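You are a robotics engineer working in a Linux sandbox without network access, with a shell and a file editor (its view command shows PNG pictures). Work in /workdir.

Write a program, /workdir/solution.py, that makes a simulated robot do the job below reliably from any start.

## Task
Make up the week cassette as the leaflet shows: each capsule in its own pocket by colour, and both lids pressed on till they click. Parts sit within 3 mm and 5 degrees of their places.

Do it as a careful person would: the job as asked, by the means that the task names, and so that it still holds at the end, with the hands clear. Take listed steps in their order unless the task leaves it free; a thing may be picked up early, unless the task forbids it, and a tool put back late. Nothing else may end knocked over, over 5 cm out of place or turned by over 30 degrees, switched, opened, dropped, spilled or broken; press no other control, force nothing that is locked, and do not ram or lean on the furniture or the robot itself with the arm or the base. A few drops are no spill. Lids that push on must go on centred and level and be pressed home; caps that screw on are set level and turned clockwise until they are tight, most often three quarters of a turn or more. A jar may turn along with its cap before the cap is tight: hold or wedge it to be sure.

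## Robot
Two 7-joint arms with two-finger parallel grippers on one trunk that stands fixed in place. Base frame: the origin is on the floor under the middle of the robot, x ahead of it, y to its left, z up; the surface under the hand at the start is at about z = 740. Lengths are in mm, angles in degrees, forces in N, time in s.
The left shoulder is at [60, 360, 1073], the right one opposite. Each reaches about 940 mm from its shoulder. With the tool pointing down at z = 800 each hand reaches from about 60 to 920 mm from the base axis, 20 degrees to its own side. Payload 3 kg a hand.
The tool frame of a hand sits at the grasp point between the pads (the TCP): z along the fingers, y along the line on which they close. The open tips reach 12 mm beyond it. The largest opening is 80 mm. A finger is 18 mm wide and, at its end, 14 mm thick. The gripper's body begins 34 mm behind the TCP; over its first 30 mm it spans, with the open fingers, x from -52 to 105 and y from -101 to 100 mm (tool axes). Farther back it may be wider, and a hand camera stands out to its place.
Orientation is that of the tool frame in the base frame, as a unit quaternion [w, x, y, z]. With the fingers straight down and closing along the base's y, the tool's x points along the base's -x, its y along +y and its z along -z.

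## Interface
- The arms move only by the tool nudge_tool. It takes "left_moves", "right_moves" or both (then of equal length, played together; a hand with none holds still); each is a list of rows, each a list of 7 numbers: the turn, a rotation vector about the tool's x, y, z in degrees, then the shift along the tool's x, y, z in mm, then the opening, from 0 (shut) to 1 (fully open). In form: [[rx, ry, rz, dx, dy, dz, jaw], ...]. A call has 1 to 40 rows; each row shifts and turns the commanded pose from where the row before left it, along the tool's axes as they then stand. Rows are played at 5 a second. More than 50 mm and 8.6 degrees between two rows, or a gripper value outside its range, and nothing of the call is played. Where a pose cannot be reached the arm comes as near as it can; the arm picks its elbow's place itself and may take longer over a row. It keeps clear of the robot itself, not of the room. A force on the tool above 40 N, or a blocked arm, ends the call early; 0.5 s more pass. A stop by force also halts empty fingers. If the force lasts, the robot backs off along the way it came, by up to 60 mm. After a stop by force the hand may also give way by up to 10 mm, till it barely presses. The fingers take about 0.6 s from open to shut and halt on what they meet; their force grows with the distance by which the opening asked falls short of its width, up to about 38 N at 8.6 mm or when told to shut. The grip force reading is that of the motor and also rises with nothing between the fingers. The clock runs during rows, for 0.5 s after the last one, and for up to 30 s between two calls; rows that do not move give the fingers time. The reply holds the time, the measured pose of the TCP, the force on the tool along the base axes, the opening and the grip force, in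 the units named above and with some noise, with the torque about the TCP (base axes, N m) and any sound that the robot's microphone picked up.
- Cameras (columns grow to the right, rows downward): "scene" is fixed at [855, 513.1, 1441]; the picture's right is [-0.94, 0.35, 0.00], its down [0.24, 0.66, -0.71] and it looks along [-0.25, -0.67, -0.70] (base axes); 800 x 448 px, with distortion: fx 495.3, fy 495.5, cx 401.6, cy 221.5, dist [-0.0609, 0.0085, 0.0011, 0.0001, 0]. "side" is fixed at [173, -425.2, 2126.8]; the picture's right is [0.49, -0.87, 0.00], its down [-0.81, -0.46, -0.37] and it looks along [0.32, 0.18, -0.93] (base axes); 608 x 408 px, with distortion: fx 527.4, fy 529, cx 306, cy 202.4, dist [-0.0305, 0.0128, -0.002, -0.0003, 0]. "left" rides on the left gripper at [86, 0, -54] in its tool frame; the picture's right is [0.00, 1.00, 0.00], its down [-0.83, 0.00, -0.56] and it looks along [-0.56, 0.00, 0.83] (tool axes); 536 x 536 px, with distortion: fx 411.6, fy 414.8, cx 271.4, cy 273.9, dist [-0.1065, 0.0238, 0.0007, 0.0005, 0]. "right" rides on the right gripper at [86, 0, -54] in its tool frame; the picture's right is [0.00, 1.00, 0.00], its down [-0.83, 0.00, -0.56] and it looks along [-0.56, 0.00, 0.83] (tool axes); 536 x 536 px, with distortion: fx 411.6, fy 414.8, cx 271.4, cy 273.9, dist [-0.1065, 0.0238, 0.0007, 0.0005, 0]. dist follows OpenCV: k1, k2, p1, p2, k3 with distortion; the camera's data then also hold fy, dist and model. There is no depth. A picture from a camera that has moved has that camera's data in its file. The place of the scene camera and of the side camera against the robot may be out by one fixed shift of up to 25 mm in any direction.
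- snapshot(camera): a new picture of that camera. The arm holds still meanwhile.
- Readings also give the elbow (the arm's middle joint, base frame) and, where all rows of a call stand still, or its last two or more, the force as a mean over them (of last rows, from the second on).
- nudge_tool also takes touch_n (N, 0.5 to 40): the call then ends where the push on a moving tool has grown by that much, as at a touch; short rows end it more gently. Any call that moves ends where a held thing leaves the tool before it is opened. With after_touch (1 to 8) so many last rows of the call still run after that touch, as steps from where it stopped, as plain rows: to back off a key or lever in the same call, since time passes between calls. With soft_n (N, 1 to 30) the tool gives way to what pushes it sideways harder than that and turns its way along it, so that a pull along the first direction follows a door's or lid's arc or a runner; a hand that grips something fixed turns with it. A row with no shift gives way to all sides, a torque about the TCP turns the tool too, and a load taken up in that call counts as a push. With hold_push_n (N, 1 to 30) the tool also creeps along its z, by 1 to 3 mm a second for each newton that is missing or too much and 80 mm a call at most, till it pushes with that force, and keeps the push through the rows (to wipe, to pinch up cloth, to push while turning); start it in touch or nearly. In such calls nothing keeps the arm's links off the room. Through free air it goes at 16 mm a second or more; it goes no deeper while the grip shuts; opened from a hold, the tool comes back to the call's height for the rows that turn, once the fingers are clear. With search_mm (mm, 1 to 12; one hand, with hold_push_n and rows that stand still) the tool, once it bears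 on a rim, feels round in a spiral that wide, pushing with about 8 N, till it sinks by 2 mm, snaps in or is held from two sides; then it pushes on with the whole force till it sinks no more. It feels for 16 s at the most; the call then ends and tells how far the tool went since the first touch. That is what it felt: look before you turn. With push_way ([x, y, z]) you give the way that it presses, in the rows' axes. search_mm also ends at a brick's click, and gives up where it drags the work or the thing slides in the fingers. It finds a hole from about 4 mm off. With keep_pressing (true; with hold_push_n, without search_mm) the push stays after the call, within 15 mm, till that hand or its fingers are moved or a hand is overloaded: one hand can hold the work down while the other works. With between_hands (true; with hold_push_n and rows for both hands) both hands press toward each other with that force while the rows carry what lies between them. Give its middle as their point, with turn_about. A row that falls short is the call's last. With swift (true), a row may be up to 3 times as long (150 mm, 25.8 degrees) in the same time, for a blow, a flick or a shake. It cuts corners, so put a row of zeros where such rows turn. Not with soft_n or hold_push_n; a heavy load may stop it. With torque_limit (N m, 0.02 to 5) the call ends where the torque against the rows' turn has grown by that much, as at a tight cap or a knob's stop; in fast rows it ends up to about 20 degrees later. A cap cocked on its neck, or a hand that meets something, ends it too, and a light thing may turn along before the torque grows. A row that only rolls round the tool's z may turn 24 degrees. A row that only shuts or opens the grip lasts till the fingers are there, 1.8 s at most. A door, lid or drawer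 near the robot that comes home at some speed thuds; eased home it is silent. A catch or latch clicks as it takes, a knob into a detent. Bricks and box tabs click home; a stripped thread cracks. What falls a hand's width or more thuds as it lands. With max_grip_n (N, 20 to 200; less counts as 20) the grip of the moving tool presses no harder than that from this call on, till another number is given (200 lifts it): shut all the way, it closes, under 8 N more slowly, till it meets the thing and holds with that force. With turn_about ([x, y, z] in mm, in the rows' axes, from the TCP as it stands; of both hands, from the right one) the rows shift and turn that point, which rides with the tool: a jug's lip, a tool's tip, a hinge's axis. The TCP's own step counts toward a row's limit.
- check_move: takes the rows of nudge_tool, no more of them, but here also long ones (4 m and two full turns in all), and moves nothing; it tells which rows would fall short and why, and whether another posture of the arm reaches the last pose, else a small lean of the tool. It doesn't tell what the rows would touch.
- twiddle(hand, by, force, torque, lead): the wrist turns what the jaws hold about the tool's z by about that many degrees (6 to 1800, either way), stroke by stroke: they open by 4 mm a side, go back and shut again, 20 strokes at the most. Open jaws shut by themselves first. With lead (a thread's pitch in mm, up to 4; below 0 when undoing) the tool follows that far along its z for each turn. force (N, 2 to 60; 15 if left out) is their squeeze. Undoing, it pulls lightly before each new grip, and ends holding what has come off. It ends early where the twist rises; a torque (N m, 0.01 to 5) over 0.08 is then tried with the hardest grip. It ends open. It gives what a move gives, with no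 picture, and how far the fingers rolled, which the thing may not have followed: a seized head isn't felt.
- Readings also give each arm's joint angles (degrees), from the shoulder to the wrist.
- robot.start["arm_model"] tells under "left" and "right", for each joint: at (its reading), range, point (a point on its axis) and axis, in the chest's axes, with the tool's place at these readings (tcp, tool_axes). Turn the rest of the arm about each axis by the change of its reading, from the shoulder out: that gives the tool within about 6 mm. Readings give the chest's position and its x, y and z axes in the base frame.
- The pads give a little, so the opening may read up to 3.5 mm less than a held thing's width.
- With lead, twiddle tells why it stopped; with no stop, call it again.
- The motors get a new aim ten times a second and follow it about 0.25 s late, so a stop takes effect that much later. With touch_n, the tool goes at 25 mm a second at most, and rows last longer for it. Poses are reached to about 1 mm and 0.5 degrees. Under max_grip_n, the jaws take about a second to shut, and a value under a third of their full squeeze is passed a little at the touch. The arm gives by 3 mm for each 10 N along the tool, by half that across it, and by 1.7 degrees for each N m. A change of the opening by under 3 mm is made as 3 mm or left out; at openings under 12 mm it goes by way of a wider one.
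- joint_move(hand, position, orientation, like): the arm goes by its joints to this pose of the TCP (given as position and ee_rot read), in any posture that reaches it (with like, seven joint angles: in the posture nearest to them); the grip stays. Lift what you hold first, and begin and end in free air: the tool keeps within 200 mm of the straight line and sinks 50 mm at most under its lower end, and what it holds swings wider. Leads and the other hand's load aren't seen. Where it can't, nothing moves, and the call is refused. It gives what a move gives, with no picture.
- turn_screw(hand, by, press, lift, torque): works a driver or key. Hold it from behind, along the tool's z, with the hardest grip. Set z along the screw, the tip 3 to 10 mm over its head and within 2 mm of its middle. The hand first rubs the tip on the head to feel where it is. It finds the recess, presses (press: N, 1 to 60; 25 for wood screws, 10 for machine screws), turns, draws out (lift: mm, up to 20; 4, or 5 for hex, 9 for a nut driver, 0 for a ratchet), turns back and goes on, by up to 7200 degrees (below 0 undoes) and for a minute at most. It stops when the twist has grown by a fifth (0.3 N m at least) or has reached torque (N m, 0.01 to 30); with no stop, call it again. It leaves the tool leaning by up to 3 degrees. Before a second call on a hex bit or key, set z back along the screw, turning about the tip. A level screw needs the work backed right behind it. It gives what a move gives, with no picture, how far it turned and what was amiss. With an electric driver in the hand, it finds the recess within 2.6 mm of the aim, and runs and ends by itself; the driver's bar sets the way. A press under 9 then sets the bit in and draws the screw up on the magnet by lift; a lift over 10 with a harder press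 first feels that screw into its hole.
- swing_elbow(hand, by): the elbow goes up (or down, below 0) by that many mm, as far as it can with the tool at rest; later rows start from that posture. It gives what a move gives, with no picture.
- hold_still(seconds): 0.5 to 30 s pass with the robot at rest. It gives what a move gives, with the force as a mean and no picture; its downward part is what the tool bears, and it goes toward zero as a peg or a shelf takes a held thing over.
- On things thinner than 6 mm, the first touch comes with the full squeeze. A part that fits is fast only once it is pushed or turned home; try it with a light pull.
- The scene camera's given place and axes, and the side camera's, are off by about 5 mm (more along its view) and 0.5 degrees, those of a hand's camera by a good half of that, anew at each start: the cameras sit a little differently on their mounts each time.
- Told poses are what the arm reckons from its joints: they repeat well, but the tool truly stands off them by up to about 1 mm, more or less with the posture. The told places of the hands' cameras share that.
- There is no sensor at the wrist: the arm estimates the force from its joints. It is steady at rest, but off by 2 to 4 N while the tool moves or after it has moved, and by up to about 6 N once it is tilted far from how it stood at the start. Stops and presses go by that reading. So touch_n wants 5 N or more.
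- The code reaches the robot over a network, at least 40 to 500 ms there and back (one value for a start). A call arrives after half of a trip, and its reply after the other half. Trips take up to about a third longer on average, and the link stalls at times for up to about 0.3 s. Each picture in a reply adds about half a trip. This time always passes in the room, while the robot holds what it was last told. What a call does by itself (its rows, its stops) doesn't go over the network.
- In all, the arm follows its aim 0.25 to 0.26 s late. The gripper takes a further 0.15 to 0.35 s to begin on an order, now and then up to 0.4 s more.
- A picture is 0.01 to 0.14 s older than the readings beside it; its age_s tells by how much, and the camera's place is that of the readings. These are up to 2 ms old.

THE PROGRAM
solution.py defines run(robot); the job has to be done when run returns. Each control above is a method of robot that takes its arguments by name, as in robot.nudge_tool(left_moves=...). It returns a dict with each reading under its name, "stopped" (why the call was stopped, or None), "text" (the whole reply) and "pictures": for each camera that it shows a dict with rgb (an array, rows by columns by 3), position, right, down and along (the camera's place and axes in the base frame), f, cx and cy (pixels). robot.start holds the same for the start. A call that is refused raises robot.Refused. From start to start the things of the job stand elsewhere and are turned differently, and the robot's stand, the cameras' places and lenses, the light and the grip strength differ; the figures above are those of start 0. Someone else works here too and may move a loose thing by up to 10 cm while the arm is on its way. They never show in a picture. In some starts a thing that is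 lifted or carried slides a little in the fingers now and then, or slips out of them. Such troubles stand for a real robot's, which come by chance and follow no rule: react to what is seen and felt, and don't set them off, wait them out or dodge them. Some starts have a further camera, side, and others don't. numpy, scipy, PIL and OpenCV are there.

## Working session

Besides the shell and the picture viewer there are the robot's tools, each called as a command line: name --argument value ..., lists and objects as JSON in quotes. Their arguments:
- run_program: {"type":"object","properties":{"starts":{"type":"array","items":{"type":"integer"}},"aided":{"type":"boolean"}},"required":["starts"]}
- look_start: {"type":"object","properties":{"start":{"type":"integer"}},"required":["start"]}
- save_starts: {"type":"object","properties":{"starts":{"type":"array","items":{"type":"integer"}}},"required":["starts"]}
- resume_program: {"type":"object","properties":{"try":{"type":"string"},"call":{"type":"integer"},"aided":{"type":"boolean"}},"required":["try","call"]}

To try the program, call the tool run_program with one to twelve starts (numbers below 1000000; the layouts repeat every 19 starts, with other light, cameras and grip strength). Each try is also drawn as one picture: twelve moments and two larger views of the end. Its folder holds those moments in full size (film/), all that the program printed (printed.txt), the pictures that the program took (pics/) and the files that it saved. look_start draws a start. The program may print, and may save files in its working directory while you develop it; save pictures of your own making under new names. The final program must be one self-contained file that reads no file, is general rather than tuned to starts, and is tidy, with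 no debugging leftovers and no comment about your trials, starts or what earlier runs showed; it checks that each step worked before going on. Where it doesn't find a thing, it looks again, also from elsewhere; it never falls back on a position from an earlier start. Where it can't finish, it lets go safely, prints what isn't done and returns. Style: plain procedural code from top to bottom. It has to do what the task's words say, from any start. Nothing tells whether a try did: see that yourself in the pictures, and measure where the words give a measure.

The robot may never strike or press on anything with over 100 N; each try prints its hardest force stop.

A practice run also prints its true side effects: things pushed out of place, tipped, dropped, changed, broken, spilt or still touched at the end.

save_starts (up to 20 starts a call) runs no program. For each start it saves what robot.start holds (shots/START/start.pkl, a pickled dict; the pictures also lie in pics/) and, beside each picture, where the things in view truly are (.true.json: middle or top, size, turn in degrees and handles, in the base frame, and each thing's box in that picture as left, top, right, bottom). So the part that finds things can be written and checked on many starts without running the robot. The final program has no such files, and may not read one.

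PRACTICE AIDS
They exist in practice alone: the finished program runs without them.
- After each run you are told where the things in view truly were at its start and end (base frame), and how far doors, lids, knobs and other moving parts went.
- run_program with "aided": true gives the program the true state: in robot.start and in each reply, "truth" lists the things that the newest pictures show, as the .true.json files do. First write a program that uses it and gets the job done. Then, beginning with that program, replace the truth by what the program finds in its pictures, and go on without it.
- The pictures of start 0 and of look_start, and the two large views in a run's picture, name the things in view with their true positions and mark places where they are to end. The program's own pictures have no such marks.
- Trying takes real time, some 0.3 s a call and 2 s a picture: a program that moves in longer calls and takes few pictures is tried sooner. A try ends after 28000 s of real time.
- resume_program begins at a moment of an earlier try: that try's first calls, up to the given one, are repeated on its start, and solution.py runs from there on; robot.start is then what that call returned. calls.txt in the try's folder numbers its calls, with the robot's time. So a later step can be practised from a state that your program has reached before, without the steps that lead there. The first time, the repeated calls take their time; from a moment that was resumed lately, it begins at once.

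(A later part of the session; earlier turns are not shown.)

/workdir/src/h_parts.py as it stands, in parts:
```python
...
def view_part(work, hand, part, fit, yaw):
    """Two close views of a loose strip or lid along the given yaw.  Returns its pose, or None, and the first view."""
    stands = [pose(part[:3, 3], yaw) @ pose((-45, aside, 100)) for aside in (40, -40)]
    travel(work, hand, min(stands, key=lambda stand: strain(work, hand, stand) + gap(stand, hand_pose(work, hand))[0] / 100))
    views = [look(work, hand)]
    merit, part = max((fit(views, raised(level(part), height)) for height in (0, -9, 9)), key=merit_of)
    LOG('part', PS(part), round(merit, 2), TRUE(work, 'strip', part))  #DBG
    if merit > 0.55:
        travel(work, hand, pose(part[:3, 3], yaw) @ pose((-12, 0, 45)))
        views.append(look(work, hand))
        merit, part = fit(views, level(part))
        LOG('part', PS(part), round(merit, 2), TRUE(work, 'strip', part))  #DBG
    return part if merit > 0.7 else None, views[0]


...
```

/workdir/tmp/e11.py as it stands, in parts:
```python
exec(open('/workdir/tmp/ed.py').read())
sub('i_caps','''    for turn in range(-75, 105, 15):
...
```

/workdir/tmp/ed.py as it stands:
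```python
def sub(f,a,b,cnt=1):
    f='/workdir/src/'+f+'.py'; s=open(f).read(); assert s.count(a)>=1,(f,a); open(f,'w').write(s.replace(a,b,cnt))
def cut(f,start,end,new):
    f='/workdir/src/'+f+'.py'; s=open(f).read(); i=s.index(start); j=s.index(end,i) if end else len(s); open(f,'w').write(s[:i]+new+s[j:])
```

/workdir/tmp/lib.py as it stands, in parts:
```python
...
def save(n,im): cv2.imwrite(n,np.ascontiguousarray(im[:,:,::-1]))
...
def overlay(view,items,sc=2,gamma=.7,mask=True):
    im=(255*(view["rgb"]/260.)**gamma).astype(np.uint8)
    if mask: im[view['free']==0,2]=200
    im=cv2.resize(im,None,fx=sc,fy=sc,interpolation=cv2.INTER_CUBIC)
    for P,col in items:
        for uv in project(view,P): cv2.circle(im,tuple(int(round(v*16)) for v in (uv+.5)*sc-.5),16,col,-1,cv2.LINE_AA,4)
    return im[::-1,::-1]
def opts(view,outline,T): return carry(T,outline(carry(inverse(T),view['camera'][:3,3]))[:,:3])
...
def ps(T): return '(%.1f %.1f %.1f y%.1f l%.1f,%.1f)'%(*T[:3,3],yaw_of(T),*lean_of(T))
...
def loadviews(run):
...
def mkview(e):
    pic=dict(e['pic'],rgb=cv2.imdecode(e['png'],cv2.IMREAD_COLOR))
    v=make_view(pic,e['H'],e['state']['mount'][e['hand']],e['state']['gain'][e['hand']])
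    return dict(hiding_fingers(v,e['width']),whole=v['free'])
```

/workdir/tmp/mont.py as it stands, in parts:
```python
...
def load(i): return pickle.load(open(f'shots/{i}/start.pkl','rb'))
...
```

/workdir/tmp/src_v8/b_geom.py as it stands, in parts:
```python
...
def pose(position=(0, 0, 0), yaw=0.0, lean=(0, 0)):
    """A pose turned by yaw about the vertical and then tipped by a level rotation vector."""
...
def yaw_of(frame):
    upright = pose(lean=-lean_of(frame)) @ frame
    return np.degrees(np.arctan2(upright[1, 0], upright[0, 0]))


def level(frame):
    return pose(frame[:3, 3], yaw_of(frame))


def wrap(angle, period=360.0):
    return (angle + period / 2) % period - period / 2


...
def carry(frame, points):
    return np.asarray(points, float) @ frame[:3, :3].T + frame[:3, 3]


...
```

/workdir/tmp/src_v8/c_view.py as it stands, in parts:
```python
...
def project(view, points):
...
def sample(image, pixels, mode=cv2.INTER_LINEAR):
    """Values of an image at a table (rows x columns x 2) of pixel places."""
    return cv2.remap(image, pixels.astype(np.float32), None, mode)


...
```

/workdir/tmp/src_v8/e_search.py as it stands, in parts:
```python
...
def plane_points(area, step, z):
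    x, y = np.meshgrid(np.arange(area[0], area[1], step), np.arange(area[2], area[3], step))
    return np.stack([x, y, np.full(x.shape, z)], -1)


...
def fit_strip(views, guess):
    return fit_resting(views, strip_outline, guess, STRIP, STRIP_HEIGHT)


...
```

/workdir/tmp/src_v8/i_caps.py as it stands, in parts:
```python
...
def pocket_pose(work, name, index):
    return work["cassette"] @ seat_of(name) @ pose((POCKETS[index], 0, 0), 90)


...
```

```bash
cd /workdir && grep -n "def capsule_skew" -A32 src/e_search.py src/g_survey.py src/d_models.py | cut -d- -f3- | cut -c1-170; cat tmp/show.py; cat tmp/lib.py
```

```text
src/e_search.py:276:def capsule_skew(view, frame):
    """By how much a capsule is turned from this pose: the turn at which the streaks along it line up best."""
    patch, yaws, sharpness = plane_points((-9, 9.1, -6.5, 6.6), 0.25, 0), np.arange(-15, 15.1, 0.5), []
    for yaw in yaws:
        shade = np.log(sample(view["rgb"], project(view, carry(frame @ pose(yaw=yaw), patch)), cv2.INTER_CUBIC).clip(1))
        steps = shade[2:] - shade[:-2]
        steps /= np.linalg.norm(steps, axis=2, keepdims=True) + 0.15
        sharpness.append(np.sum(steps.mean(axis=1) ** 2))
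    return yaws[np.argmax(sharpness)]


def apart(capsules):
    """The capsules without those that overlap an earlier one."""
    kept = []
    for capsule in capsules:
        if all(np.linalg.norm(capsule["pose"][:2, 3] - other["pose"][:2, 3]) > 8.5 for other in kept):
            kept.append(capsule)
    return kept


def find_sheet(first, second):
    """The leaflet's plane, from two views: origin on the table, x to the reader's right, y up the sheet."""
    sift = cv2.SIFT_create(2500)
    found = [sift.detectAndCompute(np.clip(view["rgb"].mean(axis=2), 0, 255).astype(np.uint8), view["free"])
             for view in (first, second)]
    if min(len(keys) for keys, _ in found) < 40:
        return None
    pairs = [a for a, b in cv2.BFMatcher().knnMatch(found[0][1], found[1][1], k=2) if a.distance < 0.8 * b.distance]
    if len(pairs) < 40:
        return None
    u = rays(first, [found[0][0][pair.queryIdx].pt for pair in pairs])
    v = rays(second, [found[1][0][pair.trainIdx].pt for pair in pairs])
    base, normal = second["camera"][:3, 3] - first["camera"][:3, 3], np.cross(u, v)
exec(open('/workdir/tmp/lib.py').read())
E=loadviews(sys.argv[1]); ims=[]
for n in map(int,sys.argv[2:]):
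    im=np.ascontiguousarray(overlay(mkview(E[n]),[],sc=1,gamma=.8,mask=False)); cv2.putText(im,str(n),(5,20),0,.7,(255,0,0),2); ims.append(im)
while len(ims)%3 and len(ims)>3: ims.append(ims[0]*0)
save('/workdir/tmp/o.png',np.vstack([np.hstack(ims[i:i+3]) for i in range(0,len(ims),3)]))
import glob,pickle,json,os,sys,time
for _f in sorted(glob.glob('/workdir/src/*.py')): exec(compile(open(_f).read(),_f,'exec'))
np.set_printoptions(suppress=True,precision=2,linewidth=170)
def save(n,im): cv2.imwrite(n,np.ascontiguousarray(im[:,:,::-1]))
def told_tool(r,h):
    q=r[h+'_ee_rot']; T=pose(r[h+'_position']); T[:3,:3]=Rotation.from_quat([*q[1:],q[0]]).as_matrix(); return T@TOOL_AXES
def loadlog(n):
    return pickle.load(open(f'/workdir/runs/00{5 if n<10 else 6}_start{n}/log.pkl','rb'))
RUNS=[n for n in range(19) if n!=14]
def meanpose(Ts):
    T=pose(np.mean([t[:3,3] for t in Ts],0)); T[:3,:3]=Rotation.from_matrix([t[:3,:3] for t in Ts]).mean().as_matrix(); return T
def loadpic(f):
    p=json.load(open(f[:-4]+'.json')); p={k:(np.array(v) if isinstance(v,list) else v) for k,v in p.items()}; p['rgb']=cv2.imread(f)[:,:,::-1].copy(); return p
def overlay(view,items,sc=2,gamma=.7,mask=True):
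    im=(255*(view["rgb"]/260.)**gamma).astype(np.uint8)
    if mask: im[view['free']==0,2]=200
    im=cv2.resize(im,None,fx=sc,fy=sc,interpolation=cv2.INTER_CUBIC)
    for P,col in items:
        for uv in project(view,P): cv2.circle(im,tuple(int(round(v*16)) for v in (uv+.5)*sc-.5),16,col,-1,cv2.LINE_AA,4)
    return im[::-1,::-1]
def opts(view,outline,T): return carry(T,outline(carry(inverse(T),view['camera'][:3,3]))[:,:3])
SC=[]
def logviews(n,tags=('survey',)):
    G=loadlog(n); M=pickle.load(open('/workdir/tmp/mounts.pkl','rb')); V=[]
    gain={h:find_gain([e['pic'] for e in G['log'] if e['tag']=='survey' and e['hand']==h],M[n,h][1],80) for h in SIDES}
    for e in G['log']:
        if e['tag'] in tags:
            told,mount=M[n,e['hand']]; V.append(hiding_fingers(make_view(e['pic'],camera_pose(e['pic'])@inverse(told),mount,gain[e['hand']]),e['r'][e['hand']+'_width']))
    T={}
    for e in [G['start']]+G['log']:
        for t in e['truth']: T[t['name'],tuple(t['centre'])]=t
    return V,list(T.values())
def ps(T): return '(%.1f %.1f %.1f y%.1f l%.1f,%.1f)'%(*T[:3,3],yaw_of(T),*lean_of(T))
def mosaic(V,area,step,z):
    P=plane_points(area,step,z); out=np.zeros(P.shape,np.uint8); best=np.zeros(P.shape[:2])
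    for v in V:
        px=project(v,P); w=sample(v['free'],px,cv2.INTER_NEAREST)/np.linalg.norm(P-v['camera'][:3,3],axis=2)
        m=w>best; out[m]=sample(v['rgb'],px)[m]; best=np.maximum(best,w)
    return out
def up(im): return np.ascontiguousarray(im.transpose(1,0,2)[::-1,::-1])
def loadviews(run):
    out={}
    f=open(sorted(glob.glob(f'/workdir/runs/{run}*/views.pkl')+glob.glob(f'/workdir/runs/{run}/views.pkl'),key=len)[0],'rb')
    while True:
        try: e=pickle.load(f)
        except EOFError: break
        out[e['n']]=e
    if 'gain' not in out[1]['state']:
        g={}
        for h in SIDES:
            es=[e for e in out.values() if e['hand']==h][:3]
            if es: g[h]=find_gain([dict(e['pic'],rgb=cv2.imdecode(e['png'],cv2.IMREAD_COLOR)) for e in es],es[0]['state']['mount'][h],es[0]['width']) if es[0]['width']>70 else np.ones(3)
        for e in out.values(): e['state']['gain']=g
    return out
def mkview(e):
    pic=dict(e['pic'],rgb=cv2.imdecode(e['png'],cv2.IMREAD_COLOR))
    v=make_view(pic,e['H'],e['state']['mount'][e['hand']],e['state']['gain'][e['hand']])
    return dict(hiding_fingers(v,e['width']),whole=v['free'])
```

```bash
cd /workdir && sed -n '/=== strip morning/,/=== pocket morning 0/p' runs/032_start66/log.txt | cut -c1-180 | head -70; sed -n '/=== pocket morning 6/,/=== pocket evening 0/p' runs/032_start66/log.txt | cut -c1-200 | head -20
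```

```text
=== strip morning 41.5
   #12 part (594.7 -568.4 764.1 y88.1 l-0.8,-0.1) 0.88 T[594 -558 753 y-92 t0]
   #13 part (593.7 -566.8 762.0 y87.8 l0.1,-0.4) 0.81 T[594 -558 753 y-92 t0]
tab [0.94 0.17 0.08]
grasp (0.2 -0.1 0.1 y-0.1 l-0.2,-0.0)
   #14 held (-0.2 -0.0 -4.6 y-180.0 l0.0,0.0) 0.95 (0.4 0.0 -4.5 y-179.8 l0.1,-0.4) 0.94
   #15 held (-0.2 -0.0 -4.6 y-180.0 l0.0,0.0) 0.91 (-1.2 -0.4 -3.2 y-179.3 l0.1,1.0) 0.92
cassette (616.0 -265.6 753.9 y-91.5 l0.1,0.0) 1.0 0.24 pol 0.0 first 0.95 T[616 -265 747 y-92 t0]
settle 0.92 0.13
stopped right in row 18 (right hand): touch (645.6 -266.5 772.2 y88.7 l0.5,-0.2)
lowered (-0.3 0.4 3.7 y0.2 l-0.2,-0.5) [-0.7, -0.4, 0.6] 
stopped right in row 6 (right hand): touch (646.0 -264.7 772.2 y88.7 l0.5,-0.2)
lowered (1.5 0.1 3.7 y0.2 l-0.2,-0.5) [-0.6, 0.1, -0.1] 
stopped right in row 7 (right hand): touch (645.8 -268.3 772.3 y88.5 l0.5,-0.2)
lowered (-2.1 0.2 3.8 y0.0 l-0.2,-0.5) [-0.8, -0.1, 0.2] 
stopped right in row 6 (right hand): touch (644.6 -266.2 772.0 y88.5 l0.2,-0.1)
lowered (-0.1 1.4 3.5 y0.0 l-0.1,-0.2) [0.4, -0.6, -0.7] 
stopped right in row 6 (right hand): touch (646.7 -266.0 772.3 y88.7 l0.1,-0.1)
lowered (0.2 -0.7 3.8 y0.2 l-0.1,-0.1) [-0.3, -0.7, -0.9] 
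   #16 held (-0.2 -0.0 -4.6 y-180.0 l0.0,0.0) 0.84 (-1.4 -0.2 -2.8 y-178.9 l0.1,-1.7) 0.9
   #17 held (-0.2 -0.0 -4.6 y-180.0 l0.0,0.0) 0.83 (-1.6 -0.6 -2.9 y-179.1 l-0.2,-0.6) 0.87
cassette (616.5 -265.8 753.9 y-91.2 l0.0,0.1) 1.0 0.24 pol 0.0 first 0.95 T[616 -265 747 y-91 t0]
settle 0.3 0.45
stopped right in row 20 (right hand): touch (646.8 -266.1 772.0 y88.7 l-0.1,-0.1)
lowered (0.1 -0.3 3.5 y-0.1 l-0.1,0.1) [0.4, -1.0, -0.6] 
stopped right in row 6 (right hand): touch (646.7 -264.8 772.1 y88.7 l-0.1,-0.1)
lowered (1.4 -0.2 3.6 y-0.1 l-0.1,0.1) [0.0, -0.7, 0.0] 
stopped right in row 6 (right hand): touch (646.5 -268.4 771.9 y88.7 l-0.1,-0.1)
lowered (-2.2 -0.0 3.4 y-0.1 l-0.1,0.1) [0.2, -0.5, -0.7] 
stopped right in row 6 (right hand): touch (645.8 -266.1 771.8 y88.7 l-0.1,-0.1)
lowered (0.1 0.7 3.3 y-0.1 l-0.1,0.1) [1.2, -0.4, -1.4] 
stopped right in row 6 (right hand): touch (648.0 -266.2 772.0 y88.7 l-0.1,-0.1)
lowered (0.0 -1.5 3.5 y-0.1 l-0.1,0.1) [1.1, -0.1, -1.3] 
   #18 held (-0.2 -0.0 -4.6 y-180.0 l0.0,0.0) 0.77 (0.3 -0.1 -4.1 y-179.9 l0.2,-3.4) 0.94
   #19 held (0.3 -0.1 -4.1 y-179.9 l0.2,-3.4) 0.93 (0.2 -0.1 -4.1 y-179.9 l0.3,-3.4) 0.93
cassette (617.8 -265.8 753.9 y-91.3 l0.1,0.1) 1.0 0.24 pol 0.0 first 1.0 T[618 -265 747 y-91 t0]
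settle 0.6 0.63
stopped right in row 14 (right hand): touch (647.5 -266.4 775.3 y89.0 l-3.3,-0.4)
lowered (-0.4 0.2 7.2 y0.4 l-0.2,-0.1) [-1.2, 0.3, -0.1] 
stopped right in row 6 (right hand): touch (647.6 -265.2 775.4 y89.0 l-3.5,-0.2)
lowered (0.8 0.1 7.4 y0.4 l-0.1,0.1) [-1.3, 0.0, -1.0] 
stopped right in row 11 (right hand): touch (647.5 -269.2 771.7 y88.9 l-3.2,-0.2)
lowered (-3.0 0.1 3.5 y0.3 l-0.1,-0.2) [-1.2, 0.3, 0.8] 
stopped right in row 6 (right hand): touch (647.0 -266.7 771.7 y88.9 l-3.7,-0.1)
lowered (-0.5 0.7 3.6 y0.3 l-0.0,0.3) [-0.7, 0.4, 0.5] 
stopped right in row 6 (right hand): touch (649.6 -266.8 771.8 y89.0 l-3.6,-0.2)
lowered (-0.6 -1.9 3.7 y0.4 l-0.1,0.2) [-0.7, -0.4, -0.2] 
MISHAP
   #20    #21    #22    #23    #24    #25    #26    #27    #28 strip morning 0.93 strip evening 0.95 lids 1.01(803.0 -569.5 749.6 y87.8 l0.2,2.4) 0.97(721.2 -547.9 748.3 y93.8 l-0.
parts (617.9 -263.9 753.3 y-91.0 l0.1,-0.0) mat (665.3 75.5 748.1 y0.0 l0.0,-0.0) e(650.4 -572.7 761.0 y91.1 l0.2,-0.6) m(594.6 -560.4 761.4 y87.8 l0.1,-0.5) (803.0 -569.5 749.6 y8
capsules gre[566 -44] bla[654  10] bla[611  42] gre[557  35] bla[628 217] red[700  64] bla[670 157] red[700 200] red[696 100] whi[756  29] gre[484  98] gre[438 128] whi[754 194] wh
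   #29 part (594.1 -562.0 763.9 y87.5 l-0.6,-0.0) 0.91 T[595 -557 753 y-92 t0]
   #30 part (595.3 -560.6 762.0 y87.7 l0.1,0.5) 0.9 T[595 -557 753 y-92 t0]
tab [0.86 0.28 0.2 ]
grasp (0.1 -0.4 -0.1 y-0.0 l-0.1,0.3)
   #31 held (14.9 0.0 -4.4 y-180.0 l0.0,-0.3) 0.99 (15.1 0.1 -4.1 y-179.8 l-0.4,-0.4) 0.98
   #32 held (14.9 0.0 -4.4 y-180.0 l0.0,-0.3) 0.96 (15.4 0.0 -4.2 y-179.9 l-0.4,-0.4) 0.96
cassette (618.9 -264.1 754.0 y-90.8 l0.1,0.0) 0.99 0.28 pol 0.0 first 0.99 T[619 -264 747 y-91 t0]
stopped right in row 25 (right hand): touch (648.7 -279.6 768.6 y89.0 l-0.2,0.0)
lowered (-0.2 -0.0 0.2 y-0.2 l-0.0,-0.1) [0.0, 2.7, 0.2] 
   #33 cassette (618.8 -264.4 754.4 y-90.8 l0.0,0.2) 0.94 0.84 pol 1.0 first 1.94 T[619 -264 747 y-91 t0]
sits (-0.0 0.0 0.3 y-0.1 l-0.0,0.1) 0.95
=== strip evening 300.6
   #34 part (651.9 -574.5 764.2 y91.3 l-0.7,-0.0) 0.92 T[651 -569 753 y-89 t0]
   #35 part (650.9 -572.8 762.1 y91.1 l0.2,-0.4) 0.89 T[651 -569 753 y-89 t0]
tab [-0.47 -0.01 -0.01]
grasp (0.0 0.4 0.3 y-0.3 l0.1,0.2)
   #36 held (-0.0 -0.0 -4.8 y-180.0 l0.0,-0.2) 0.97 (-0.3 0.0 -4.3 y180.0 l0.3,0.2) 0.96
   #37 held (-0.0 -0.0 -4.8 y-180.0 l0.0,-0.2) 0.98 (-0.5 0.1 -4.1 y179.9 l0.3,0.4) 0.98
cassette (619.1 -263.9 754.2 y-90.7 l0.1,0.2) 0.94 0.27 pol 1.0 first 1.94 T[619 -264 747 y-91 t0]
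=== pocket morning 6 581.0
   #65 MISHAP
off goal right (540.0 -520.0 950.0 y0.0 l0.0,0.0) (538.6 -520.1 953.8 y-0.5 l-0.5,0.0) [20.4, 2.8, -38.8, 134.9, 1.9, 42.8, -19.4]
   #66    #67    #68    #69    #70    #71    #72    #73    #74 lids 1.05(802.6 -569.6 750.7 y88.0 l0.5,3.1) 0.85(721.6 -548.5 747.7 y93.5 l-0.4,6.1)
parts (618.6 -263.4 753.6 y-91.1 l0.0,-0.0) mat (665.4 75.7 748.1 y0.1 l0.0,-0.0) (802.6 -569.6 750.7 y88.0 l0.5,3.1) (721.6 -548.5 747.7 y93.5 l-0.4,6.1)
capsules bla[612  41] bla[655   9] bla[ 687 -232] gre[567 -44] bla[627 218] bla[671 157] red[700 200] whi[776 123] whi[754 195]
   #75 cassette (619.4 -264.8 754.0 y-90.9 l0.1,0.2) 1.0 0.4 pol 0.99 first 1.99 T[619 -264 747 y-91 t0]
  pocket morning 0 [-0.39  0.   -0.84] -0.72 green R[-1.4 0.2 z758 yaw -1]
  pocket morning 1 [0.98 0.   0.06] -0.77 red R[0.9 1.2 z758 yaw 0]
  pocket morning 2 [-0.38  0.   -0.82] -0.71 green R[-0.7 1.2 z758 yaw 0]
   #76 cassette (619.3 -264.2 754.0 y-90.9 l-0.0,0.3) 1.0 0.44 pol 0.99 first 1.98 T[619 -264 747 y-91 t0]
  pocket morning 3 [0.99 0.   0.06] -0.74 red R[0.8 -1.3 z758 yaw 1]
  pocket morning 4 [-0.4   0.   -0.86] -0.71 green R[-0.9 -0.3 z758 yaw -1]
  pocket morning 5 [ 0.02  0.   -0.05] 0.27 white R[-1.6 -1.3 z758 yaw 0]
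  pocket morning 6 [ 0.15  0.   -0.73] -0.47 None R[]
   #77 cassette (619.0 -264.3 754.2 y-91.1 l-0.1,0.0) 0.99 0.66 pol 0.97 first 1.96 T[619 -264 747 y-91 t0]
  pocket evening 0 [-0.26  0.    0.31] -0.45 None R[]
  pocket evening 1 [-0.26  0.    0.31] -0.44 None R[]
  pocket evening 2 [-0.26  0.    0.3 ] -0.44 None R[]
   #78 cassette (619.2 -264.1 754.3 y-91.1 l0.0,0.2) 0.99 0.73 pol 0.99 first 1.98 T[619 -264 747 y-91 t0]
```

```bash
cd /workdir && cat > tmp/sk.py <<'EOF'
import re,glob,numpy as np
rows=[]
for f in sorted(glob.glob('/workdir/runs/0[23][0-9]_start*/log.txt')):
    L=open(f).read().split('\n'); col=None; n=None
    for l in L:
        m=re.findall(r'#(\d+) ',l)
        if m: n=int(m[-1])
        m=re.match(r'  pocket (\w+) (\d) .*\] \S+ (\w+) R',l)
        if m: name,idx,col=m[1],int(m[2]),m[3]
        m=re.match(r'  skew (\S+) \(.*R\[(\S+) (\S+) z(\d+) yaw (\S+)\]',l)
        if m: rows.append((f.split('/')[3],n,name,idx,col,float(m[1]),int(m[5])))
import pickle; pickle.dump(rows,open('/workdir/tmp/sk.pkl','wb'))
for c in 'white red green black'.split():
    e=np.array([r[5]-r[6] for r in rows if r[4]==c]); print(c,len(e),e.mean().round(2),e.std().round(2),np.abs(e).max())
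print([r for r in rows if abs(r[5])<3 and abs(r[6])>=4])
print(sum(abs(r[6])>=5 for r in rows))
EOF
python3 tmp/sk.py; sed -n '/^def fit_resting/,/^def find_strips/p' src/e_search.py
```

```text
def fit_resting(views, outline, guess, half, height):
    """Fit a strip or lid that looks like a level guess, be it flat or leaning on something.  Returns merit and pose."""
    views = [view for view in views if is_free(view, project(view, carry(guess, grid((-40, 0, 40), 0, 0)))).any()]
    best = (0.0, guess)
    for lean in [(roll, tip) for roll in (0, 12, -12, 24, -24) for tip in (0, 5, -5) if views]:
        sight = min((view["camera"][:3, 3] - guess[:3, 3] for view in views), key=np.linalg.norm)
        tipped = guess @ pose(lean=lean)
        for lift in np.array(FLOORS) + sunk(tipped, half, height):
            if abs(lift) < 9 and best[0] < 0.85:
                start = shifted(tipped, sight * lift / sight[2])
                frame, share, _ = fit_outline(views, outline, start, (3, 3, 2, 4, 2, 3), (4, 2, 1.2, 1))
                merit = share - 0.03 * max(0, sunk(frame, half, height) - 1) - np.linalg.norm(lean_of(frame)) / 400
                best = max(best, (merit, frame), key=merit_of)
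    return best


def merit_of(fit):
    return fit[0]


def fit_strip(views, guess):
    return fit_resting(views, strip_outline, guess, STRIP, STRIP_HEIGHT)


def find_strip(views, area, name):
    """The pose of a loose strip that stands on its base, on the table or on something; None if it is not seen."""
    best = (0.55, None)
    for floor in (2, 9, 16, 23):
        guesses = search(views, strip_outline, TABLE + floor + STRIP_HEIGHT, area, 1.5, 3, 0.35)[:20]
        for guess in [guess for guess in guesses if strip_colour(views, guess) == name][:2]:
            if best[0] < 0.8:
                best = max(best, fit_strip(views, guess), key=merit_of)
    LOG('strip', name, round(best[0], 2), end=' ')  #DBG
    return best[1]


def mottling(views, strip):
    """Above zero if this face of a strip shows pockets, below zero if it is plain, zero if it is not seen."""
    marks = []
    for view in views:
        pixels = project(view, carry(strip, grid(np.arange(-66, 67, 2), 8, 0)))
        seen = is_free(view, pixels)
        if unit(carry(inverse(strip), view["camera"][:3, 3]))[2] > 0.2 and seen.mean() > 0.5:
            shade = np.log(sample(view["rgb"], pixels[seen][None])[0].mean(axis=1))
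            marks.append(np.mean(np.abs(shade[4:] - shade[:-4])) - 0.05)
    LOG('mottling', np.array(marks), end=' ')  #DBG
    return np.mean(marks) if marks else 0.0


def find_tipped_strip(views, area, name):
    """The pose of a strip that lies on its side; None if it is not seen."""
    def outline(eye):
        return box_outline(eye, 0, STRIP[0], STRIP_HEIGHT / 2, 4, 2 * STRIP[1])

    for guess in search(views, outline, TABLE + 2 + 2 * STRIP[1], area, 1.5, 3, 0.5)[:8]:
        if strip_colour(views, guess) == name:
            side, share, _ = fit_outline(views, outline, guess, (3, 3, 3, 0.5, 0.5, 3), (4, 2, 1.5))
            LOG('on side', PS(side), round(share, 2), end=' ')  #DBG
            if share > 0.7:
                faces = [side @ pose(yaw=yaw) @ pose((0, STRIP_HEIGHT / 2, -STRIP[1]), 0, (-90, 0)) for yaw in (0, 180)]
                return max(faces, key=lambda face: mottling(views, face))
    return None


def paleness(views, lid):
    """How much paler a lid's handle is than what lies around it, on the side where that is least; -1 if not grey."""
    xs, ys, z = np.arange(-12, 13, 3), np.arange(-3, 4, 1.5), HANDLE_HEIGHT / 2
    rises, tints = [], []
    for view in views:
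        eye = carry(inverse(lid), view["camera"][:3, 3])
        x, y = np.abs(eye[:2]) / eye[2] * z + HANDLE + 2.5
        parts = [grid(xs, ys, z), grid(xs, y, z), grid(xs, -y, z), grid(x, ys, z), grid(-x, ys, z)]
        pixels = [project(view, carry(lid, part)) for part in parts]
        if is_free(view, np.vstack(pixels)).all():
            core, *sides = [np.log(sample(view["rgb"], part[None])[0]) for part in pixels]
            rises.append([core.min(axis=1).mean() - side.min(axis=1).mean() for side in sides])
            tints.append(np.ptp(core, axis=1).mean())
    DBS['tint'] = np.mean(tints) if tints else 9  #DBG
    return np.mean(rises, axis=0).min() if rises and np.mean(tints) < 0.3 else -1.0


def stark(views):
    """The views with their contrast doubled, which brings out the edges of a clear lid."""
    return [dict(view, rgb=view["rgb"] ** 2 / 100) for view in views]


def fit_lid(views, guess):
    """Merit and pose of a lid; a pale handle adds to its merit."""
    merit, lid = fit_resting(stark(views), lid_outline, guess, LID, LID_HEIGHT)
    return merit + min(paleness(views, lid), 0.15), lid


def find_lids(views, area):
    """Merit and pose of all that looks like a lid."""
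    lids = []
    for floor in (2, 9, 16, 23):
        for guess in search(views, lid_outline, TABLE + floor + LID_HEIGHT, area, 1.5, 3, 0.2, 0.04)[:60]:
            known = any(merit > 0.9 and box_distance(lid, LID, guess[:3, 3]) < 10 for merit, lid in lids)
            if not known and paleness(views, guess) > 0.02:
                lids.append(fit_lid(views, guess))
    lids.sort(key=merit_of, reverse=True)
    return [(merit, lid) for index, (merit, lid) in enumerate(lids)
            if merit > 0.45 and all(box_distance(other, LID, lid[:3, 3]) > 10 for _, other in lids[:index])]


def hue_only(views):
    """The views with their shading taken out."""
    return [dict(view, rgb=100 * view["rgb"] / view["rgb"].mean(axis=2, keepdims=True)) for view in views]


def find_mat(views, area):
    views = hue_only(views)
    for guess in search(views, mat_outline, TABLE + RIM_HEIGHT, area, 2.0, 1.5, 0.3, 0.1)[:1]:
        frame, share, _ = fit_outline(views, mat_outline, guess, (5, 5, 0.1, 0.02, 0.02, 2), (8, 4, 2))
        if share > 0.3:
            return frame
    return None


def judge_capsule(view, frame):
    """The colour of the capsule at this pose and how well it stands out from the ground on its weakest side."""
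    rim = capsule_outline(carry(inverse(frame), view["camera"][:3, 3]))[:, :3]
    axis = np.clip(rim, -CAPSULE_CORE, CAPSULE_CORE) * (1, 0, 0)
    inner, outer = (project(view, carry(frame, axis + scale * (rim - axis))) for scale in (0.6, 1.5))
    if not is_free(view, outer).all():
        return None, 0.0
    inside, outside = (sample(view["rgb"], pixels[None])[0] for pixels in (inner, outer))
    colour = np.median(inside, axis=0)
    mottle, contrast = (np.linalg.norm(np.log(part / colour) @ CONTRAST_AXES, axis=1) for part in (inside, outside))
    contrast = contrast.reshape(4, -1)
    sides = np.concatenate([np.median(contrast[:2], axis=1), np.median(contrast[2:, 3:-3], axis=1)])
    clearness = sides.min() - max(0.1, 0.4 * sides.max(), 1.6 * np.median(mottle))
    return capsule_colour(colour, np.median(outside, axis=0)), clearness


def find_capsules(view, area, z):
    """The capsules that one view shows near height z, each with its pose and its colour."""
    found = []
    for guess in search([view], capsule_outline, z, area, 1.0, 15, 0.4)[:40]:
        frame, share, _ = fit_outline([view], capsule_outline, guess, (3, 3, 0.1, 0.01, 0.1, 15), (3, 2, 1.5))
        colour, clearness = judge_capsule(view, frame)
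        if share > 0.6 and colour and clearness > 0:
            found.append((-share * clearness, {"pose": frame, "colour": colour}))
    return apart([capsule for _, capsule in sorted(found, key=lambda pair: pair[0])])


def capsule_skew(view, frame):
    """By how much a capsule is turned from this pose: the turn at which the streaks along it line up best."""
    patch, yaws, sharpness = plane_points((-9, 9.1, -6.5, 6.6), 0.25, 0), np.arange(-15, 15.1, 0.5), []
    for yaw in yaws:
        shade = np.log(sample(view["rgb"], project(view, carry(frame @ pose(yaw=yaw), patch)), cv2.INTER_CUBIC).clip(1))
        steps = shade[2:] - shade[:-2]
        steps /= np.linalg.norm(steps, axis=2, keepdims=True) + 0.15
        sharpness.append(np.sum(steps.mean(axis=1) ** 2))
    return yaws[np.argmax(sharpness)]


def apart(capsules):
    """The capsules without those that overlap an earlier one."""
    kept = []
    for capsule in capsules:
        if all(np.linalg.norm(capsule["pose"][:2, 3] - other["pose"][:2, 3]) > 8.5 for other in kept):
            kept.append(capsule)
    return kept


def find_sheet(first, second):
    """The leaflet's plane, from two views: origin on the table, x to the reader's right, y up the sheet."""
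    sift = cv2.SIFT_create(2500)
    found = [sift.detectAndCompute(np.clip(view["rgb"].mean(axis=2), 0, 255).astype(np.uint8), view["free"])
             for view in (first, second)]
    if min(len(keys) for keys, _ in found) < 40:
        return None
    pairs = [a for a, b in cv2.BFMatcher().knnMatch(found[0][1], found[1][1], k=2) if a.distance < 0.8 * b.distance]
    if len(pairs) < 40:
        return None
    u = rays(first, [found[0][0][pair.queryIdx].pt for pair in pairs])
    v = rays(second, [found[1][0][pair.trainIdx].pt for pair in pairs])
    base, normal = second["camera"][:3, 3] - first["camera"][:3, 3], np.cross(u, v)
    depth = np.sum(np.cross(base, v) * normal, axis=1) / np.maximum(np.sum(normal * normal, axis=1), 1e-9)
    points = first["camera"][:3, 3] + depth[:, None] * u
    points = points[(np.abs(unit(normal) @ base) < 3) & (depth > 100) & (depth < 700) & (points[:, 2] > TABLE + 30)]
    if len(points) < 30:
        return None
    trios = points[np.random.default_rng(0).integers(len(points), size=(300, 3))]
    normals = np.cross(trios[:, 1] - trios[:, 0], trios[:, 2] - trios[:, 0])
    near = np.abs(np.einsum("tpi,ti->tp", points - trios[:, :1], normals)) < 2 * np.linalg.norm(normals, axis=1)[:, None]
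    points = points[near[np.argmax(near.sum(axis=1))]]
    if len(points) < 30:
        return None
    middle = points.mean(axis=0)
    facing = np.linalg.svd(points - middle, full_matrices=False)[2][2]
    facing *= np.sign(facing @ (first["camera"][:3, 3] - middle))
    right = unit(np.cross(UP, facing))
    upward = np.cross(facing, right)
    sheet = pose(middle - upward * (middle[2] - TABLE) / upward[2])
    sheet[:3, :3] = np.column_stack([right, upward, facing])
    return sheet


def read_drawing(views, sheet):
    """The middle of the sheet's foot, and the colours of both rows from the tab on, as its picture from above shows."""
    flat = []
    for view in views:
        camera = inverse(sheet) @ view["camera"]
        camera[:3, 3] /= DRAWING_SCALE
        flat.append(dict(view, camera=camera))
    for guess in search(flat, drawing_outline, 0, (-480, 480, 0, 420), 1.5, 180, 0.5)[:1]:
        plan = {}
        for name, y in ROWS.items():
            row = guess @ pose((0, y, 0))
            ground = colour_at(flat, carry(row, grid(POCKETS[1:] - 11, (-8, 0, 8), 0)))
            colours = [colour_at(flat, carry(row, grid(x + np.arange(-1, 2), np.arange(-8, 9, 2), 0))) for x in POCKETS]
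            if strip_colour(flat, row) != name or any(colour is None for colour in colours):
                return None
            plan[name] = [capsule_colour(colour, 0.78 * ground) for colour in colours]
        if all(None not in row for row in plan.values()):
            return sheet @ pose((guess[0, 3] * DRAWING_SCALE - DRAWING_PLACE, 0, 0)), plan
    return NoneTraceback (most recent call last):
  File "/workdir/tmp/sk.py", line 11, in <module>
    if m: rows.append((f.split('/')[3],n,name,idx,col,float(m[1]),int(m[5])))
                                         ^^^^
NameError: name 'name' is not defined
```

```bash
cd /workdir && cat src/d_models.py; sed -n '1,/^def fit_resting/p' src/e_search.py
```

```text
# ---------------------------------------------------------------- outlines of the things

def pad_outline(opening):
    edges = []
    for side in (1, -1):
        flip = np.array([1, side, 1])
        y = opening / 2
        edges += [line(flip * (9, y + 1, 6.1), flip * (9, y + 7, 6.1), 1.0),
                  line(flip * (-9, y + 9.3, 5), flip * (-9, y + 9.3, -7), 1.0),
                  line(flip * (-9, y + 1.5, -8.55), flip * (-9, y + 8, -8.55), 1.0)]
    return np.vstack(edges)


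def beside(eye, edges):
    """How far the eye stands outside each side of a rectangle."""
    outward = np.sign(edges[:, :3]) * (1 - np.abs(edges[:, 3:])) * (1, 1, 0)
    return np.sum(outward * (eye - edges[:, :3]), axis=1)


def box_outline(eye, z, half_x, half_y, corner, depth, step=4.0):
    """The outer silhouette of a box; where one of its sides is seen broadly, that side's upper edge as well."""
    edges = rectangle(0, 0, z, half_x, half_y, corner, step)
    broad = depth * beside(eye, edges) / (eye[2] - z)
    silhouette = edges - np.outer(broad > 0, (0, 0, depth, 0, 0, 0))
    return np.vstack([silhouette[broad < 2.5], edges[broad >= 2.5]])


def seat_of(name):
    """A strip's pose in the frame of the cassette."""
    return pose((0, ROWS[name], STRIP_SEAT))


def cassette_outline(eye, seated=()):
    edges, strips = [box_outline(eye, 0, *CASSETTE, 8, CASSETTE_HEIGHT)], []
    for name, y in ROWS.items():
        if name in seated:
            seat = seat_of(name)[:3, 3]
            strips.append(strip_outline(eye - seat) + (*seat, 0, 0, 0))
        else:
            edges += [line((-78, y + side * 19.5, 0), (78, y + side * 19.5, 0)) for side in (1, -1)]
            edges += [line((-80.3, y + side * 9, 0), (-80.3, y + side * 18, 0)) for side in (1, -1)]
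            edges += [line((80.3, y - 18, 0), (80.3, y + 18, 0))]
    edges = np.vstack(edges)
    for name in seated:
        sight = edges[:, :3] + (eye - edges[:, :3]) * (STRIP_SEAT - edges[:, 2:3]) / (eye[2] - edges[:, 2:3])
        edges = edges[box_distance(seat_of(name), STRIP, sight) > 2]
    return np.vstack([edges] + strips)


def strip_outline(eye):
    return np.vstack([box_outline(eye, 0, *STRIP, 4, STRIP_SEAT)] + [rectangle(x, 0, 0, *POCKET, 4) for x in POCKETS])


def silhouette(eye, half, corner, depth, step):
    """The outer edges of a box: its upper ones on the far sides, its lower ones on the near sides."""
    edges = rectangle(0, 0, 0, *half, corner, step)
    edges[beside(eye, edges) > 0, 2] = -depth
    return edges


def lid_outline(eye):
    skirt = silhouette(eye, LID, 5, LID_HEIGHT, 3.0)
    behind = skirt[:, :3] + (eye - skirt[:, :3]) * (HANDLE_HEIGHT / 2 / eye[2])
    clear = (np.abs(behind[:, 0]) > 26) | (np.abs(behind[:, 1]) > 14)
    return np.vstack([skirt[clear]] + [rectangle(0, 0, z, *HANDLE, 1.5, 2.0) for z in (0, HANDLE_HEIGHT)])


def mat_outline(eye):
    return silhouette(eye, MAT, 16, RIM_HEIGHT, 5.0)


def capsule_outline(eye):
    ahead = unit(eye)
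    side = unit(np.cross(ahead, (1, 0, 0)))
    endwise = np.cross(side, ahead)
    end = np.array([CAPSULE_CORE, 0, 0])
    edges = [line(sign * CAPSULE_RADIUS * side - end, sign * CAPSULE_RADIUS * side + end, 1.6) for sign in (1, -1)]
    angles = np.radians(np.linspace(-80, 80, 10))[:, None]
    for sign in (1, -1):
        points = sign * (end + CAPSULE_RADIUS * (np.cos(angles) * endwise + np.sin(angles) * side))
        edges.append(np.hstack([points, np.cos(angles) * side - np.sin(angles) * endwise]))
    return np.vstack(edges)


def drawing_outline(eye):
    """The filled strips as the leaflet draws them from above."""
    edges = [rectangle(0, y, 0, *STRIP, 4) for y in ROWS.values()]
    return np.vstack(edges + [rectangle(x, y, 0, CAPSULE_RADIUS, 12.5, 3) for x in POCKETS for y in ROWS.values()])


def find_mount(pictures, told, opening):
    """The true place of a hand camera on its gripper, from where its pictures show the dark finger pads."""
    views = [make_view(picture, np.eye(4), told) for picture in pictures]
    edges = pad_outline(opening)
    light = np.mean([np.log(view["rgb"].mean(axis=2) + 8) for view in views], axis=0)
    pixels = project(views[0], edges[:, :3])
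    along = unit(project(views[0], edges[:, :3] + 0.1 * edges[:, 3:]) - pixels)
    outward = np.column_stack([along[:, 1], -along[:, 0]])
    middles = project(views[0], np.sign(edges[:, 1:2]) * (0, opening / 2 + 4, 0))
    outward *= np.sign(np.sum(outward * (pixels - middles), axis=1, keepdims=True))
    shifts = grid(np.arange(-10, 10.1, 0.5), np.arange(-10, 10.1, 0.5), np.arange(-17, 17.1, 1.0)) @ told[:3, :3].T
    contrast = []
    for part in np.array_split(shifts, 16):
        places = project(views[0], edges[None, ::2, :3] + part[:, None])
        step = sample(light, places + 2.5 * outward[::2]) - sample(light, places - 2.5 * outward[::2])
        contrast.append(np.clip(step, -0.5, 0.5).mean(axis=1))
    shift = shifts[np.argmax(np.concatenate(contrast))]
    lens = pose(told[:3, 3])
    edges[:, :3] -= told[:3, 3]
    found, share, _ = fit_outline(views, lambda eye: edges, shifted(lens, shift), [3] * 3 + [0.1] * 3, (1.0, 0.6, 0.5))
    return lens @ inverse(found) @ told, share

# ---------------------------------------------------------------- searching the table

def plane_points(area, step, z):
    x, y = np.meshgrid(np.arange(area[0], area[1], step), np.arange(area[2], area[3], step))
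    return np.stack([x, y, np.full(x.shape, z)], -1)


def edge_field(views, points, faint):
    """The directions of the edges on a plane, as vectors of twice their angle, blended from all views."""
    field, total = np.zeros(points.shape[:2] + (2,), np.float32), np.full(points.shape[:2], 1e-9, np.float32)
    for view in views:
        pixels = project(view, points)
        flat = cv2.GaussianBlur(np.log(sample(view["rgb"], pixels) + 8), (0, 0), 0.6)
        dx, dy = cv2.Sobel(flat, cv2.CV_32F, 1, 0) / 4, cv2.Sobel(flat, cv2.CV_32F, 0, 1) / 4
        xx, yy, xy = (dx * dx).sum(axis=2), (dy * dy).sum(axis=2), (dx * dy).sum(axis=2)
        weight = cv2.erode(sample(view["free"], pixels, cv2.INTER_NEAREST), np.ones((5, 5), np.uint8))
        weight = weight * (200 / np.linalg.norm(points - view["camera"][:3, 3], axis=2)) ** 6
        field += np.dstack([xx - yy, 2 * xy]) * (weight / (xx + yy + faint ** 2))[..., None]
        total += weight
    return cv2.GaussianBlur(field / total[..., None], (0, 0), 0.7)


def search(views, outline, z, area, step, turn_step, least, faint=0.2):
    """Level poses at height z at which an outline matches the edges in the views, the best first."""
    points = plane_points(area, step, z)
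    field = edge_field(views, points, faint)
    edges = outline(1e5 * UP)
    edges = edges[np.abs(edges[:, 2]) < 8]
    half = int(np.linalg.norm(edges[:, :2], axis=1).max() / step) + 2
    best, yaws = np.zeros(field.shape[:2], np.float32), np.zeros(field.shape[:2])
    for yaw in np.arange(0, 180, turn_step):
        cells = np.round(carry(pose(yaw=yaw), edges[:, :3]) / step).astype(int) + half
        doubled = 2 * (np.arctan2(edges[:, 4], edges[:, 3]) + np.radians(yaw + 90))
        score = 0
        for channel, values in enumerate((np.cos(doubled), np.sin(doubled))):
            kernel = np.zeros((2 * half + 1, 2 * half + 1), np.float32)
            np.add.at(kernel, (cells[:, 1], cells[:, 0]), values / len(edges))
            score = score + cv2.filter2D(field[..., channel], -1, kernel, borderType=cv2.BORDER_CONSTANT)
        yaws[score > best] = yaw
        best = np.maximum(best, score)
    peaks = np.argwhere((best > least) & (best == cv2.dilate(best, np.ones((9, 9), np.uint8))))
    peaks = sorted(map(tuple, peaks), key=lambda cell: -best[cell])
    return [pose(points[cell], yaws[cell]) for cell in peaks]


def colour_at(views, points):
    """The median colour at some points in space, in the view that shows them best; None if none does."""
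    for view in sorted(views, key=lambda view: np.linalg.norm(view["camera"][:3, 3] - points.mean(axis=0))):
        pixels = project(view, points)
        seen = is_free(view, pixels)
        if seen.mean() > 0.5:
            return np.median(sample(view["rgb"], pixels[seen][None])[0], axis=0)
    return None


def find_gain(pictures, mount, opening):
    """The factors that take a camera's colour cast out, from the finger pads, which are a neutral grey."""
    pads = grid(-9, np.outer((1, -1), opening / 2 + np.arange(2, 7)).ravel(), np.arange(-6, 5))
    greys = np.array([colour_at([make_view(picture, np.eye(4), mount)], pads) - 4 for picture in pictures])
    return np.median(greys.mean(axis=1, keepdims=True) / greys, axis=0)


def hue_of(colour, least=0.18):
    """The name of the nearest hue, or "grey" where the colour is not that strong."""
    red, _, blue = np.log(colour / colour[1])
    if np.hypot(red, blue) < least:
        return "grey"
    return min(HUES, key=lambda name: abs(wrap(HUES[name] - np.degrees(np.arctan2(blue, red)))))


def strip_colour(views, frame):
    """Whose colour a strip or a bay at this pose has: the morning's yellow or the evening's blue."""
    colour = colour_at(views, carry(frame, grid(POCKETS[1:] - 11, (-8, 0, 8), 0)))
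    hue = None if colour is None else hue_of(colour, 0.1)
    return hue if hue in ROWS else None


def capsule_colour(colour, ground):
    """The name of a capsule's colour; None for a colour that no capsule has."""
    hue = hue_of(colour)
    if hue == "grey":
        return "black" if colour.mean() < ground.mean() else "white"
    return None if hue in ROWS else hue


def has_tab(view, strip):
    """Whether the end of a strip that lies toward -x in this frame has the tab; None where it is not seen."""
    top = colour_at([view], carry(strip, grid((-78, -77), np.arange(-12, 13, 3), 0)))
    tab, *flanks = [colour_at([view], carry(strip, grid((-86, -85, -84), y + np.arange(-2, 3), -13))) for y in (0, 13, -13)]
    if any(colour is None for colour in (top, tab, *flanks)):
        return None
    warmth = [np.log(colour[0] / colour[2]) for colour in (top, tab, np.mean(flanks, axis=0))]
    LOG('tab', np.array(warmth))  #DBG
    return abs(warmth[1] - warmth[0]) < abs(warmth[1] - warmth[2]) or (warmth[1] - warmth[2]) / (warmth[0] - warmth[2]) > 0.4


def relief(views, strips):
    """How surely the pockets of strips at these poses lie darker than their rims, from -1 to 1."""
    rims, walls = (np.vstack([rectangle(x, 0, 0, *np.add(POCKET, grow), 4 + grow, 3.0) for x in POCKETS])[:, :3]
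                   for grow in (1.3, -1.3))
    steps = []
    for view in views:
        for strip in strips:
            pixels = np.array([project(view, carry(strip, points)) for points in (rims, walls)])
            rim, wall = np.log(sample(view["rgb"], pixels) + 1).mean(axis=2)
            steps += list((rim - wall)[is_free(view, pixels[0]) & is_free(view, pixels[1])])
    return np.clip(5 * np.array(steps), -1, 1).mean() if steps else 0.0


def find_cassette(views, area, seated):
    def outline(eye):
        return cassette_outline(eye, seated)

    for guess in search(views, cassette_outline, TABLE + CASSETTE_HEIGHT, area, 1.5, 3, 0.2)[:4]:
        bays = [strip_colour(views, guess @ pose((0, y, 0))) for y in ROWS.values()]
        if set(bays) == set(ROWS):
            guess = guess if bays[0] == "morning" else guess @ pose(yaw=180)
            frame, share, _ = fit_outline(views, outline, guess, (5, 5, 1, 0.1, 0.1, 3), (5, 3, 2, 1.5))
            if share > 0.4:
                return frame
    return None


def sunk(frame, half, height):
    """How far the lowest corner of a box lies under the table's top."""
    return TABLE - carry(frame, grid((-half[0], half[0]), (-half[1], half[1]), -height))[:, 2].min()


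def fit_resting(views, outline, guess, half, height):
```

```bash
cd /workdir && sed -i "s/col=None; n=None/col=None; n=None; name=idx=None/" tmp/sk.py && python3 tmp/sk.py
```

```text
white 59 0.16 1.19 4.0
red 73 0.12 0.62 2.0
green 90 0.14 0.61 1.5
black 76 -0.03 0.6 1.5
[('020_start9', 48, None, None, None, -2.5, -4), ('023_start43', 47, None, None, None, -1.0, -4), ('023_start44', 101, None, None, None, -2.5, -4), ('024_start51', 64, 'evening', 1, 'white', 2.5, 4), ('024_start56', 47, 'morning', 5, 'white', -2.0, -5), ('032_start61', 59, 'evening', 1, 'white', -2.0, -6), ('032_start65', 74, 'evening', 3, 'red', 2.5, 4), ('032_start65', 79, 'evening', 4, 'black', 2.5, 4)]
42
```

```bash
cd /workdir && cat > tmp/t66.py <<'EOF'
exec(open('/workdir/tmp/lib.py').read())
def LOG(*a,**k): pass
E=loadviews('032_start66'); V=[mkview(E[12]),mkview(E[13])]
print(ps(E[12]['state']['strips'].get('morning',np.eye(4))), ps(E[11]['state']['strips'].get('morning',np.eye(4))))
g=pose((593.7,-566.8,762),87.8)
for vs in (V[:1],V):
  for dx in (0,2.5,5,7):
    m,f=fit_strip(vs,g@pose((dx,0,0))); print(len(vs),dx,round(m,2),ps(f))
ims=[overlay(v,[(opts(v,strip_outline,g),(255,0,0))],sc=1) for v in V]
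save('/workdir/tmp/o.png',np.hstack(ims))
EOF
python3 tmp/t66.py; grep -m1 "^parts" runs/032_start66/log.txt | cut -c1-250;  sed -n '/^def fit_outline/,/^def hiding/p' src/c_view.py | head -75
```

```text
(0.0 0.0 0.0 y0.0 l0.0,0.0) (0.0 0.0 0.0 y0.0 l0.0,0.0)
1 0 0.83 (592.6 -564.8 759.2 y87.3 l1.2,-1.4)
1 2.5 0.86 (593.0 -559.7 759.6 y87.3 l1.2,-0.5)
1 5 0.86 (593.0 -559.6 759.5 y87.3 l1.2,-0.5)
1 7 0.87 (592.9 -559.5 759.4 y87.3 l1.3,-0.4)
2 0 0.81 (593.7 -566.8 762.0 y87.8 l0.1,-0.5)
2 2.5 0.9 (593.9 -561.7 762.2 y87.8 l0.0,-0.6)
2 5 0.9 (593.9 -561.7 762.1 y87.8 l0.0,-0.6)
2 7 0.9 (593.9 -561.7 762.1 y87.8 l0.0,-0.6)
parts (615.2 -264.8 753.4 y-91.5 l0.1,-0.0) mat (665.3 75.3 748.0 y0.0 l0.0,-0.0) m(593.0 -561.3 761.3 y87.8 l0.1,-0.6) e(649.8 -572.5 760.9 y91.1 l0.1,-0.6) (802.9 -569.5 749.5 y87.8 l0.1,2.3) (721.1 -547.9 748.1 y93.8 l-0.2,5.7)
def fit_outline(views, outline, start, spread, reaches):
    """Move a pose till its outline lies on the edges in the views.

    outline(eye) gives the edges that are seen from a camera at that place in the thing's frame; spread tells
    how far the pose may stand from the start along and about its own axes.  Returns the pose, the share of
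    the visible outline that lies on an edge, and the share of the outline that is visible.
    """
    frame, moved = start, np.zeros(6)
    stiffness = np.diag(1 / np.square(spread))
    share = shown = 0.0
    for reach in reaches:
        rows, misses, visible, total = [], [], 0, 0
        for view in views:
            edges = outline(carry(inverse(frame), view["camera"][:3, 3]))
            offset, slope, seen, found = find_edges(view, carry(frame, edges[:, :3]), edges[:, 3:] @ frame[:3, :3].T, reach)
            scale = np.linalg.norm(slope[found], axis=1)
            slope = slope[found] @ frame[:3, :3] / scale[:, None]
            rows.append(np.hstack([slope, np.radians(np.cross(edges[found, :3], slope))]))
            misses.append(offset[found] / scale)
            visible, total = visible + seen.sum(), total + len(edges)
        rows, misses = np.vstack(rows), np.concatenate(misses)
        if len(misses) < 8:
            return frame, 0.0, visible / total
        step = np.zeros(6)
        for width in np.geomspace(max(reach, 0.3), max(reach / 6, 0.3), 6):
            weights = 4 / (1 + np.square((misses - rows @ step) / width)) ** 2
            step = np.linalg.solve(rows.T * weights @ rows + stiffness, rows.T * weights @ misses - stiffness @ moved)
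        change = pose(step[:3])
        change[:3, :3] = Rotation.from_rotvec(step[3:], degrees=True).as_matrix()
        frame, moved = frame @ change, moved + step
        share, shown = np.sum(np.abs(misses - rows @ step) < 0.7) / visible, visible / total
    return frame, share, shown


def best_fit(views, outline, starts, spread, reaches, enough):
    """The first fit from several starts that has so large a share, or else the best."""
    fits = []
    for start in starts:
        fits.append(fit_outline(views, outline, start, spread, reaches))
        if fits[-1][1] >= enough:
            break
    return max(fits, key=lambda fit: fit[1])
```

```bash
cd /workdir && python3 - <<'EOF'
exec(open('/workdir/tmp/ed.py').read())
sub('h_parts','''        merit, part = fit(views, level(part))
''','''        merit, part = max((fit(views, level(part) @ pose((along, 0, 0))) for along in (0, 5, -5)), key=merit_of)
''')
EOF
cat > tmp/sk2.py <<'EOF'
exec(open('/workdir/tmp/lib.py').read())
def LOG(*a,**k): pass
rows=[r for r in pickle.load(open('/workdir/tmp/sk.pkl','rb')) if r[2]]
D=[]
import itertools
for run,g in itertools.groupby(rows,key=lambda r:r[0]):
    if int(run[:3]) in range(25,32): continue
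    E=loadviews(run)
    for r in g:
        e=E[r[1]]; v=mkview(e); nxt=E.get(r[1]+1,e)
        work=dict(nxt['state']); 
        # nearest truth capsule gives the pocket
        T=[t for t in e['truth'] if 'capsule' in t['name']]; c=[t for t in e['truth'] if 'cassette' in t['name']]
        p=pocket_pose(work,r[2],r[3]); t=min(T,key=lambda t:np.linalg.norm(np.array(t['centre'][:2])-p[:2,3]))
        if np.linalg.norm(np.array(t['centre'][:2])-p[:2,3])>5 or t['centre'][2]!=758: continue
        D.append(dict(run=run,n=r[1],name=r[2],idx=r[3],col=r[4],old=r[5],true=wrap(t['yaw']-yaw_of(p),180),pocket=p,e={k:e[k] for k in ('pic','png','H','hand','width')}|{'state':{k:e['state'][k] for k in ('mount','gain')}}))
pickle.dump(D,open('/workdir/tmp/skD.pkl','wb')); print(len(D))
W=sorted([d for d in D if d['col']=='white'],key=lambda d:-abs(d['old']-d['true']))[:8]
ims=[]
for d in W:
    v=mkview(d['e']); P=carry(d['pocket'],plane_points((-20,20,-12,12),0.1,-6)); im=np.clip(sample(v['rgb'],project(v,P),cv2.INTER_CUBIC),0,255).astype(np.uint8)
    cv2.putText(im,'%s %.1f/%.1f'%(d['run'][4:],d['old'],d['true']),(5,20),0,.6,(255,0,0),1); ims.append(im)
save('/workdir/tmp/o.png',np.vstack([np.hstack(ims[i:i+2]) for i in range(0,8,2)]))
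EOF
python3 tmp/sk2.py
```

```text
291
```

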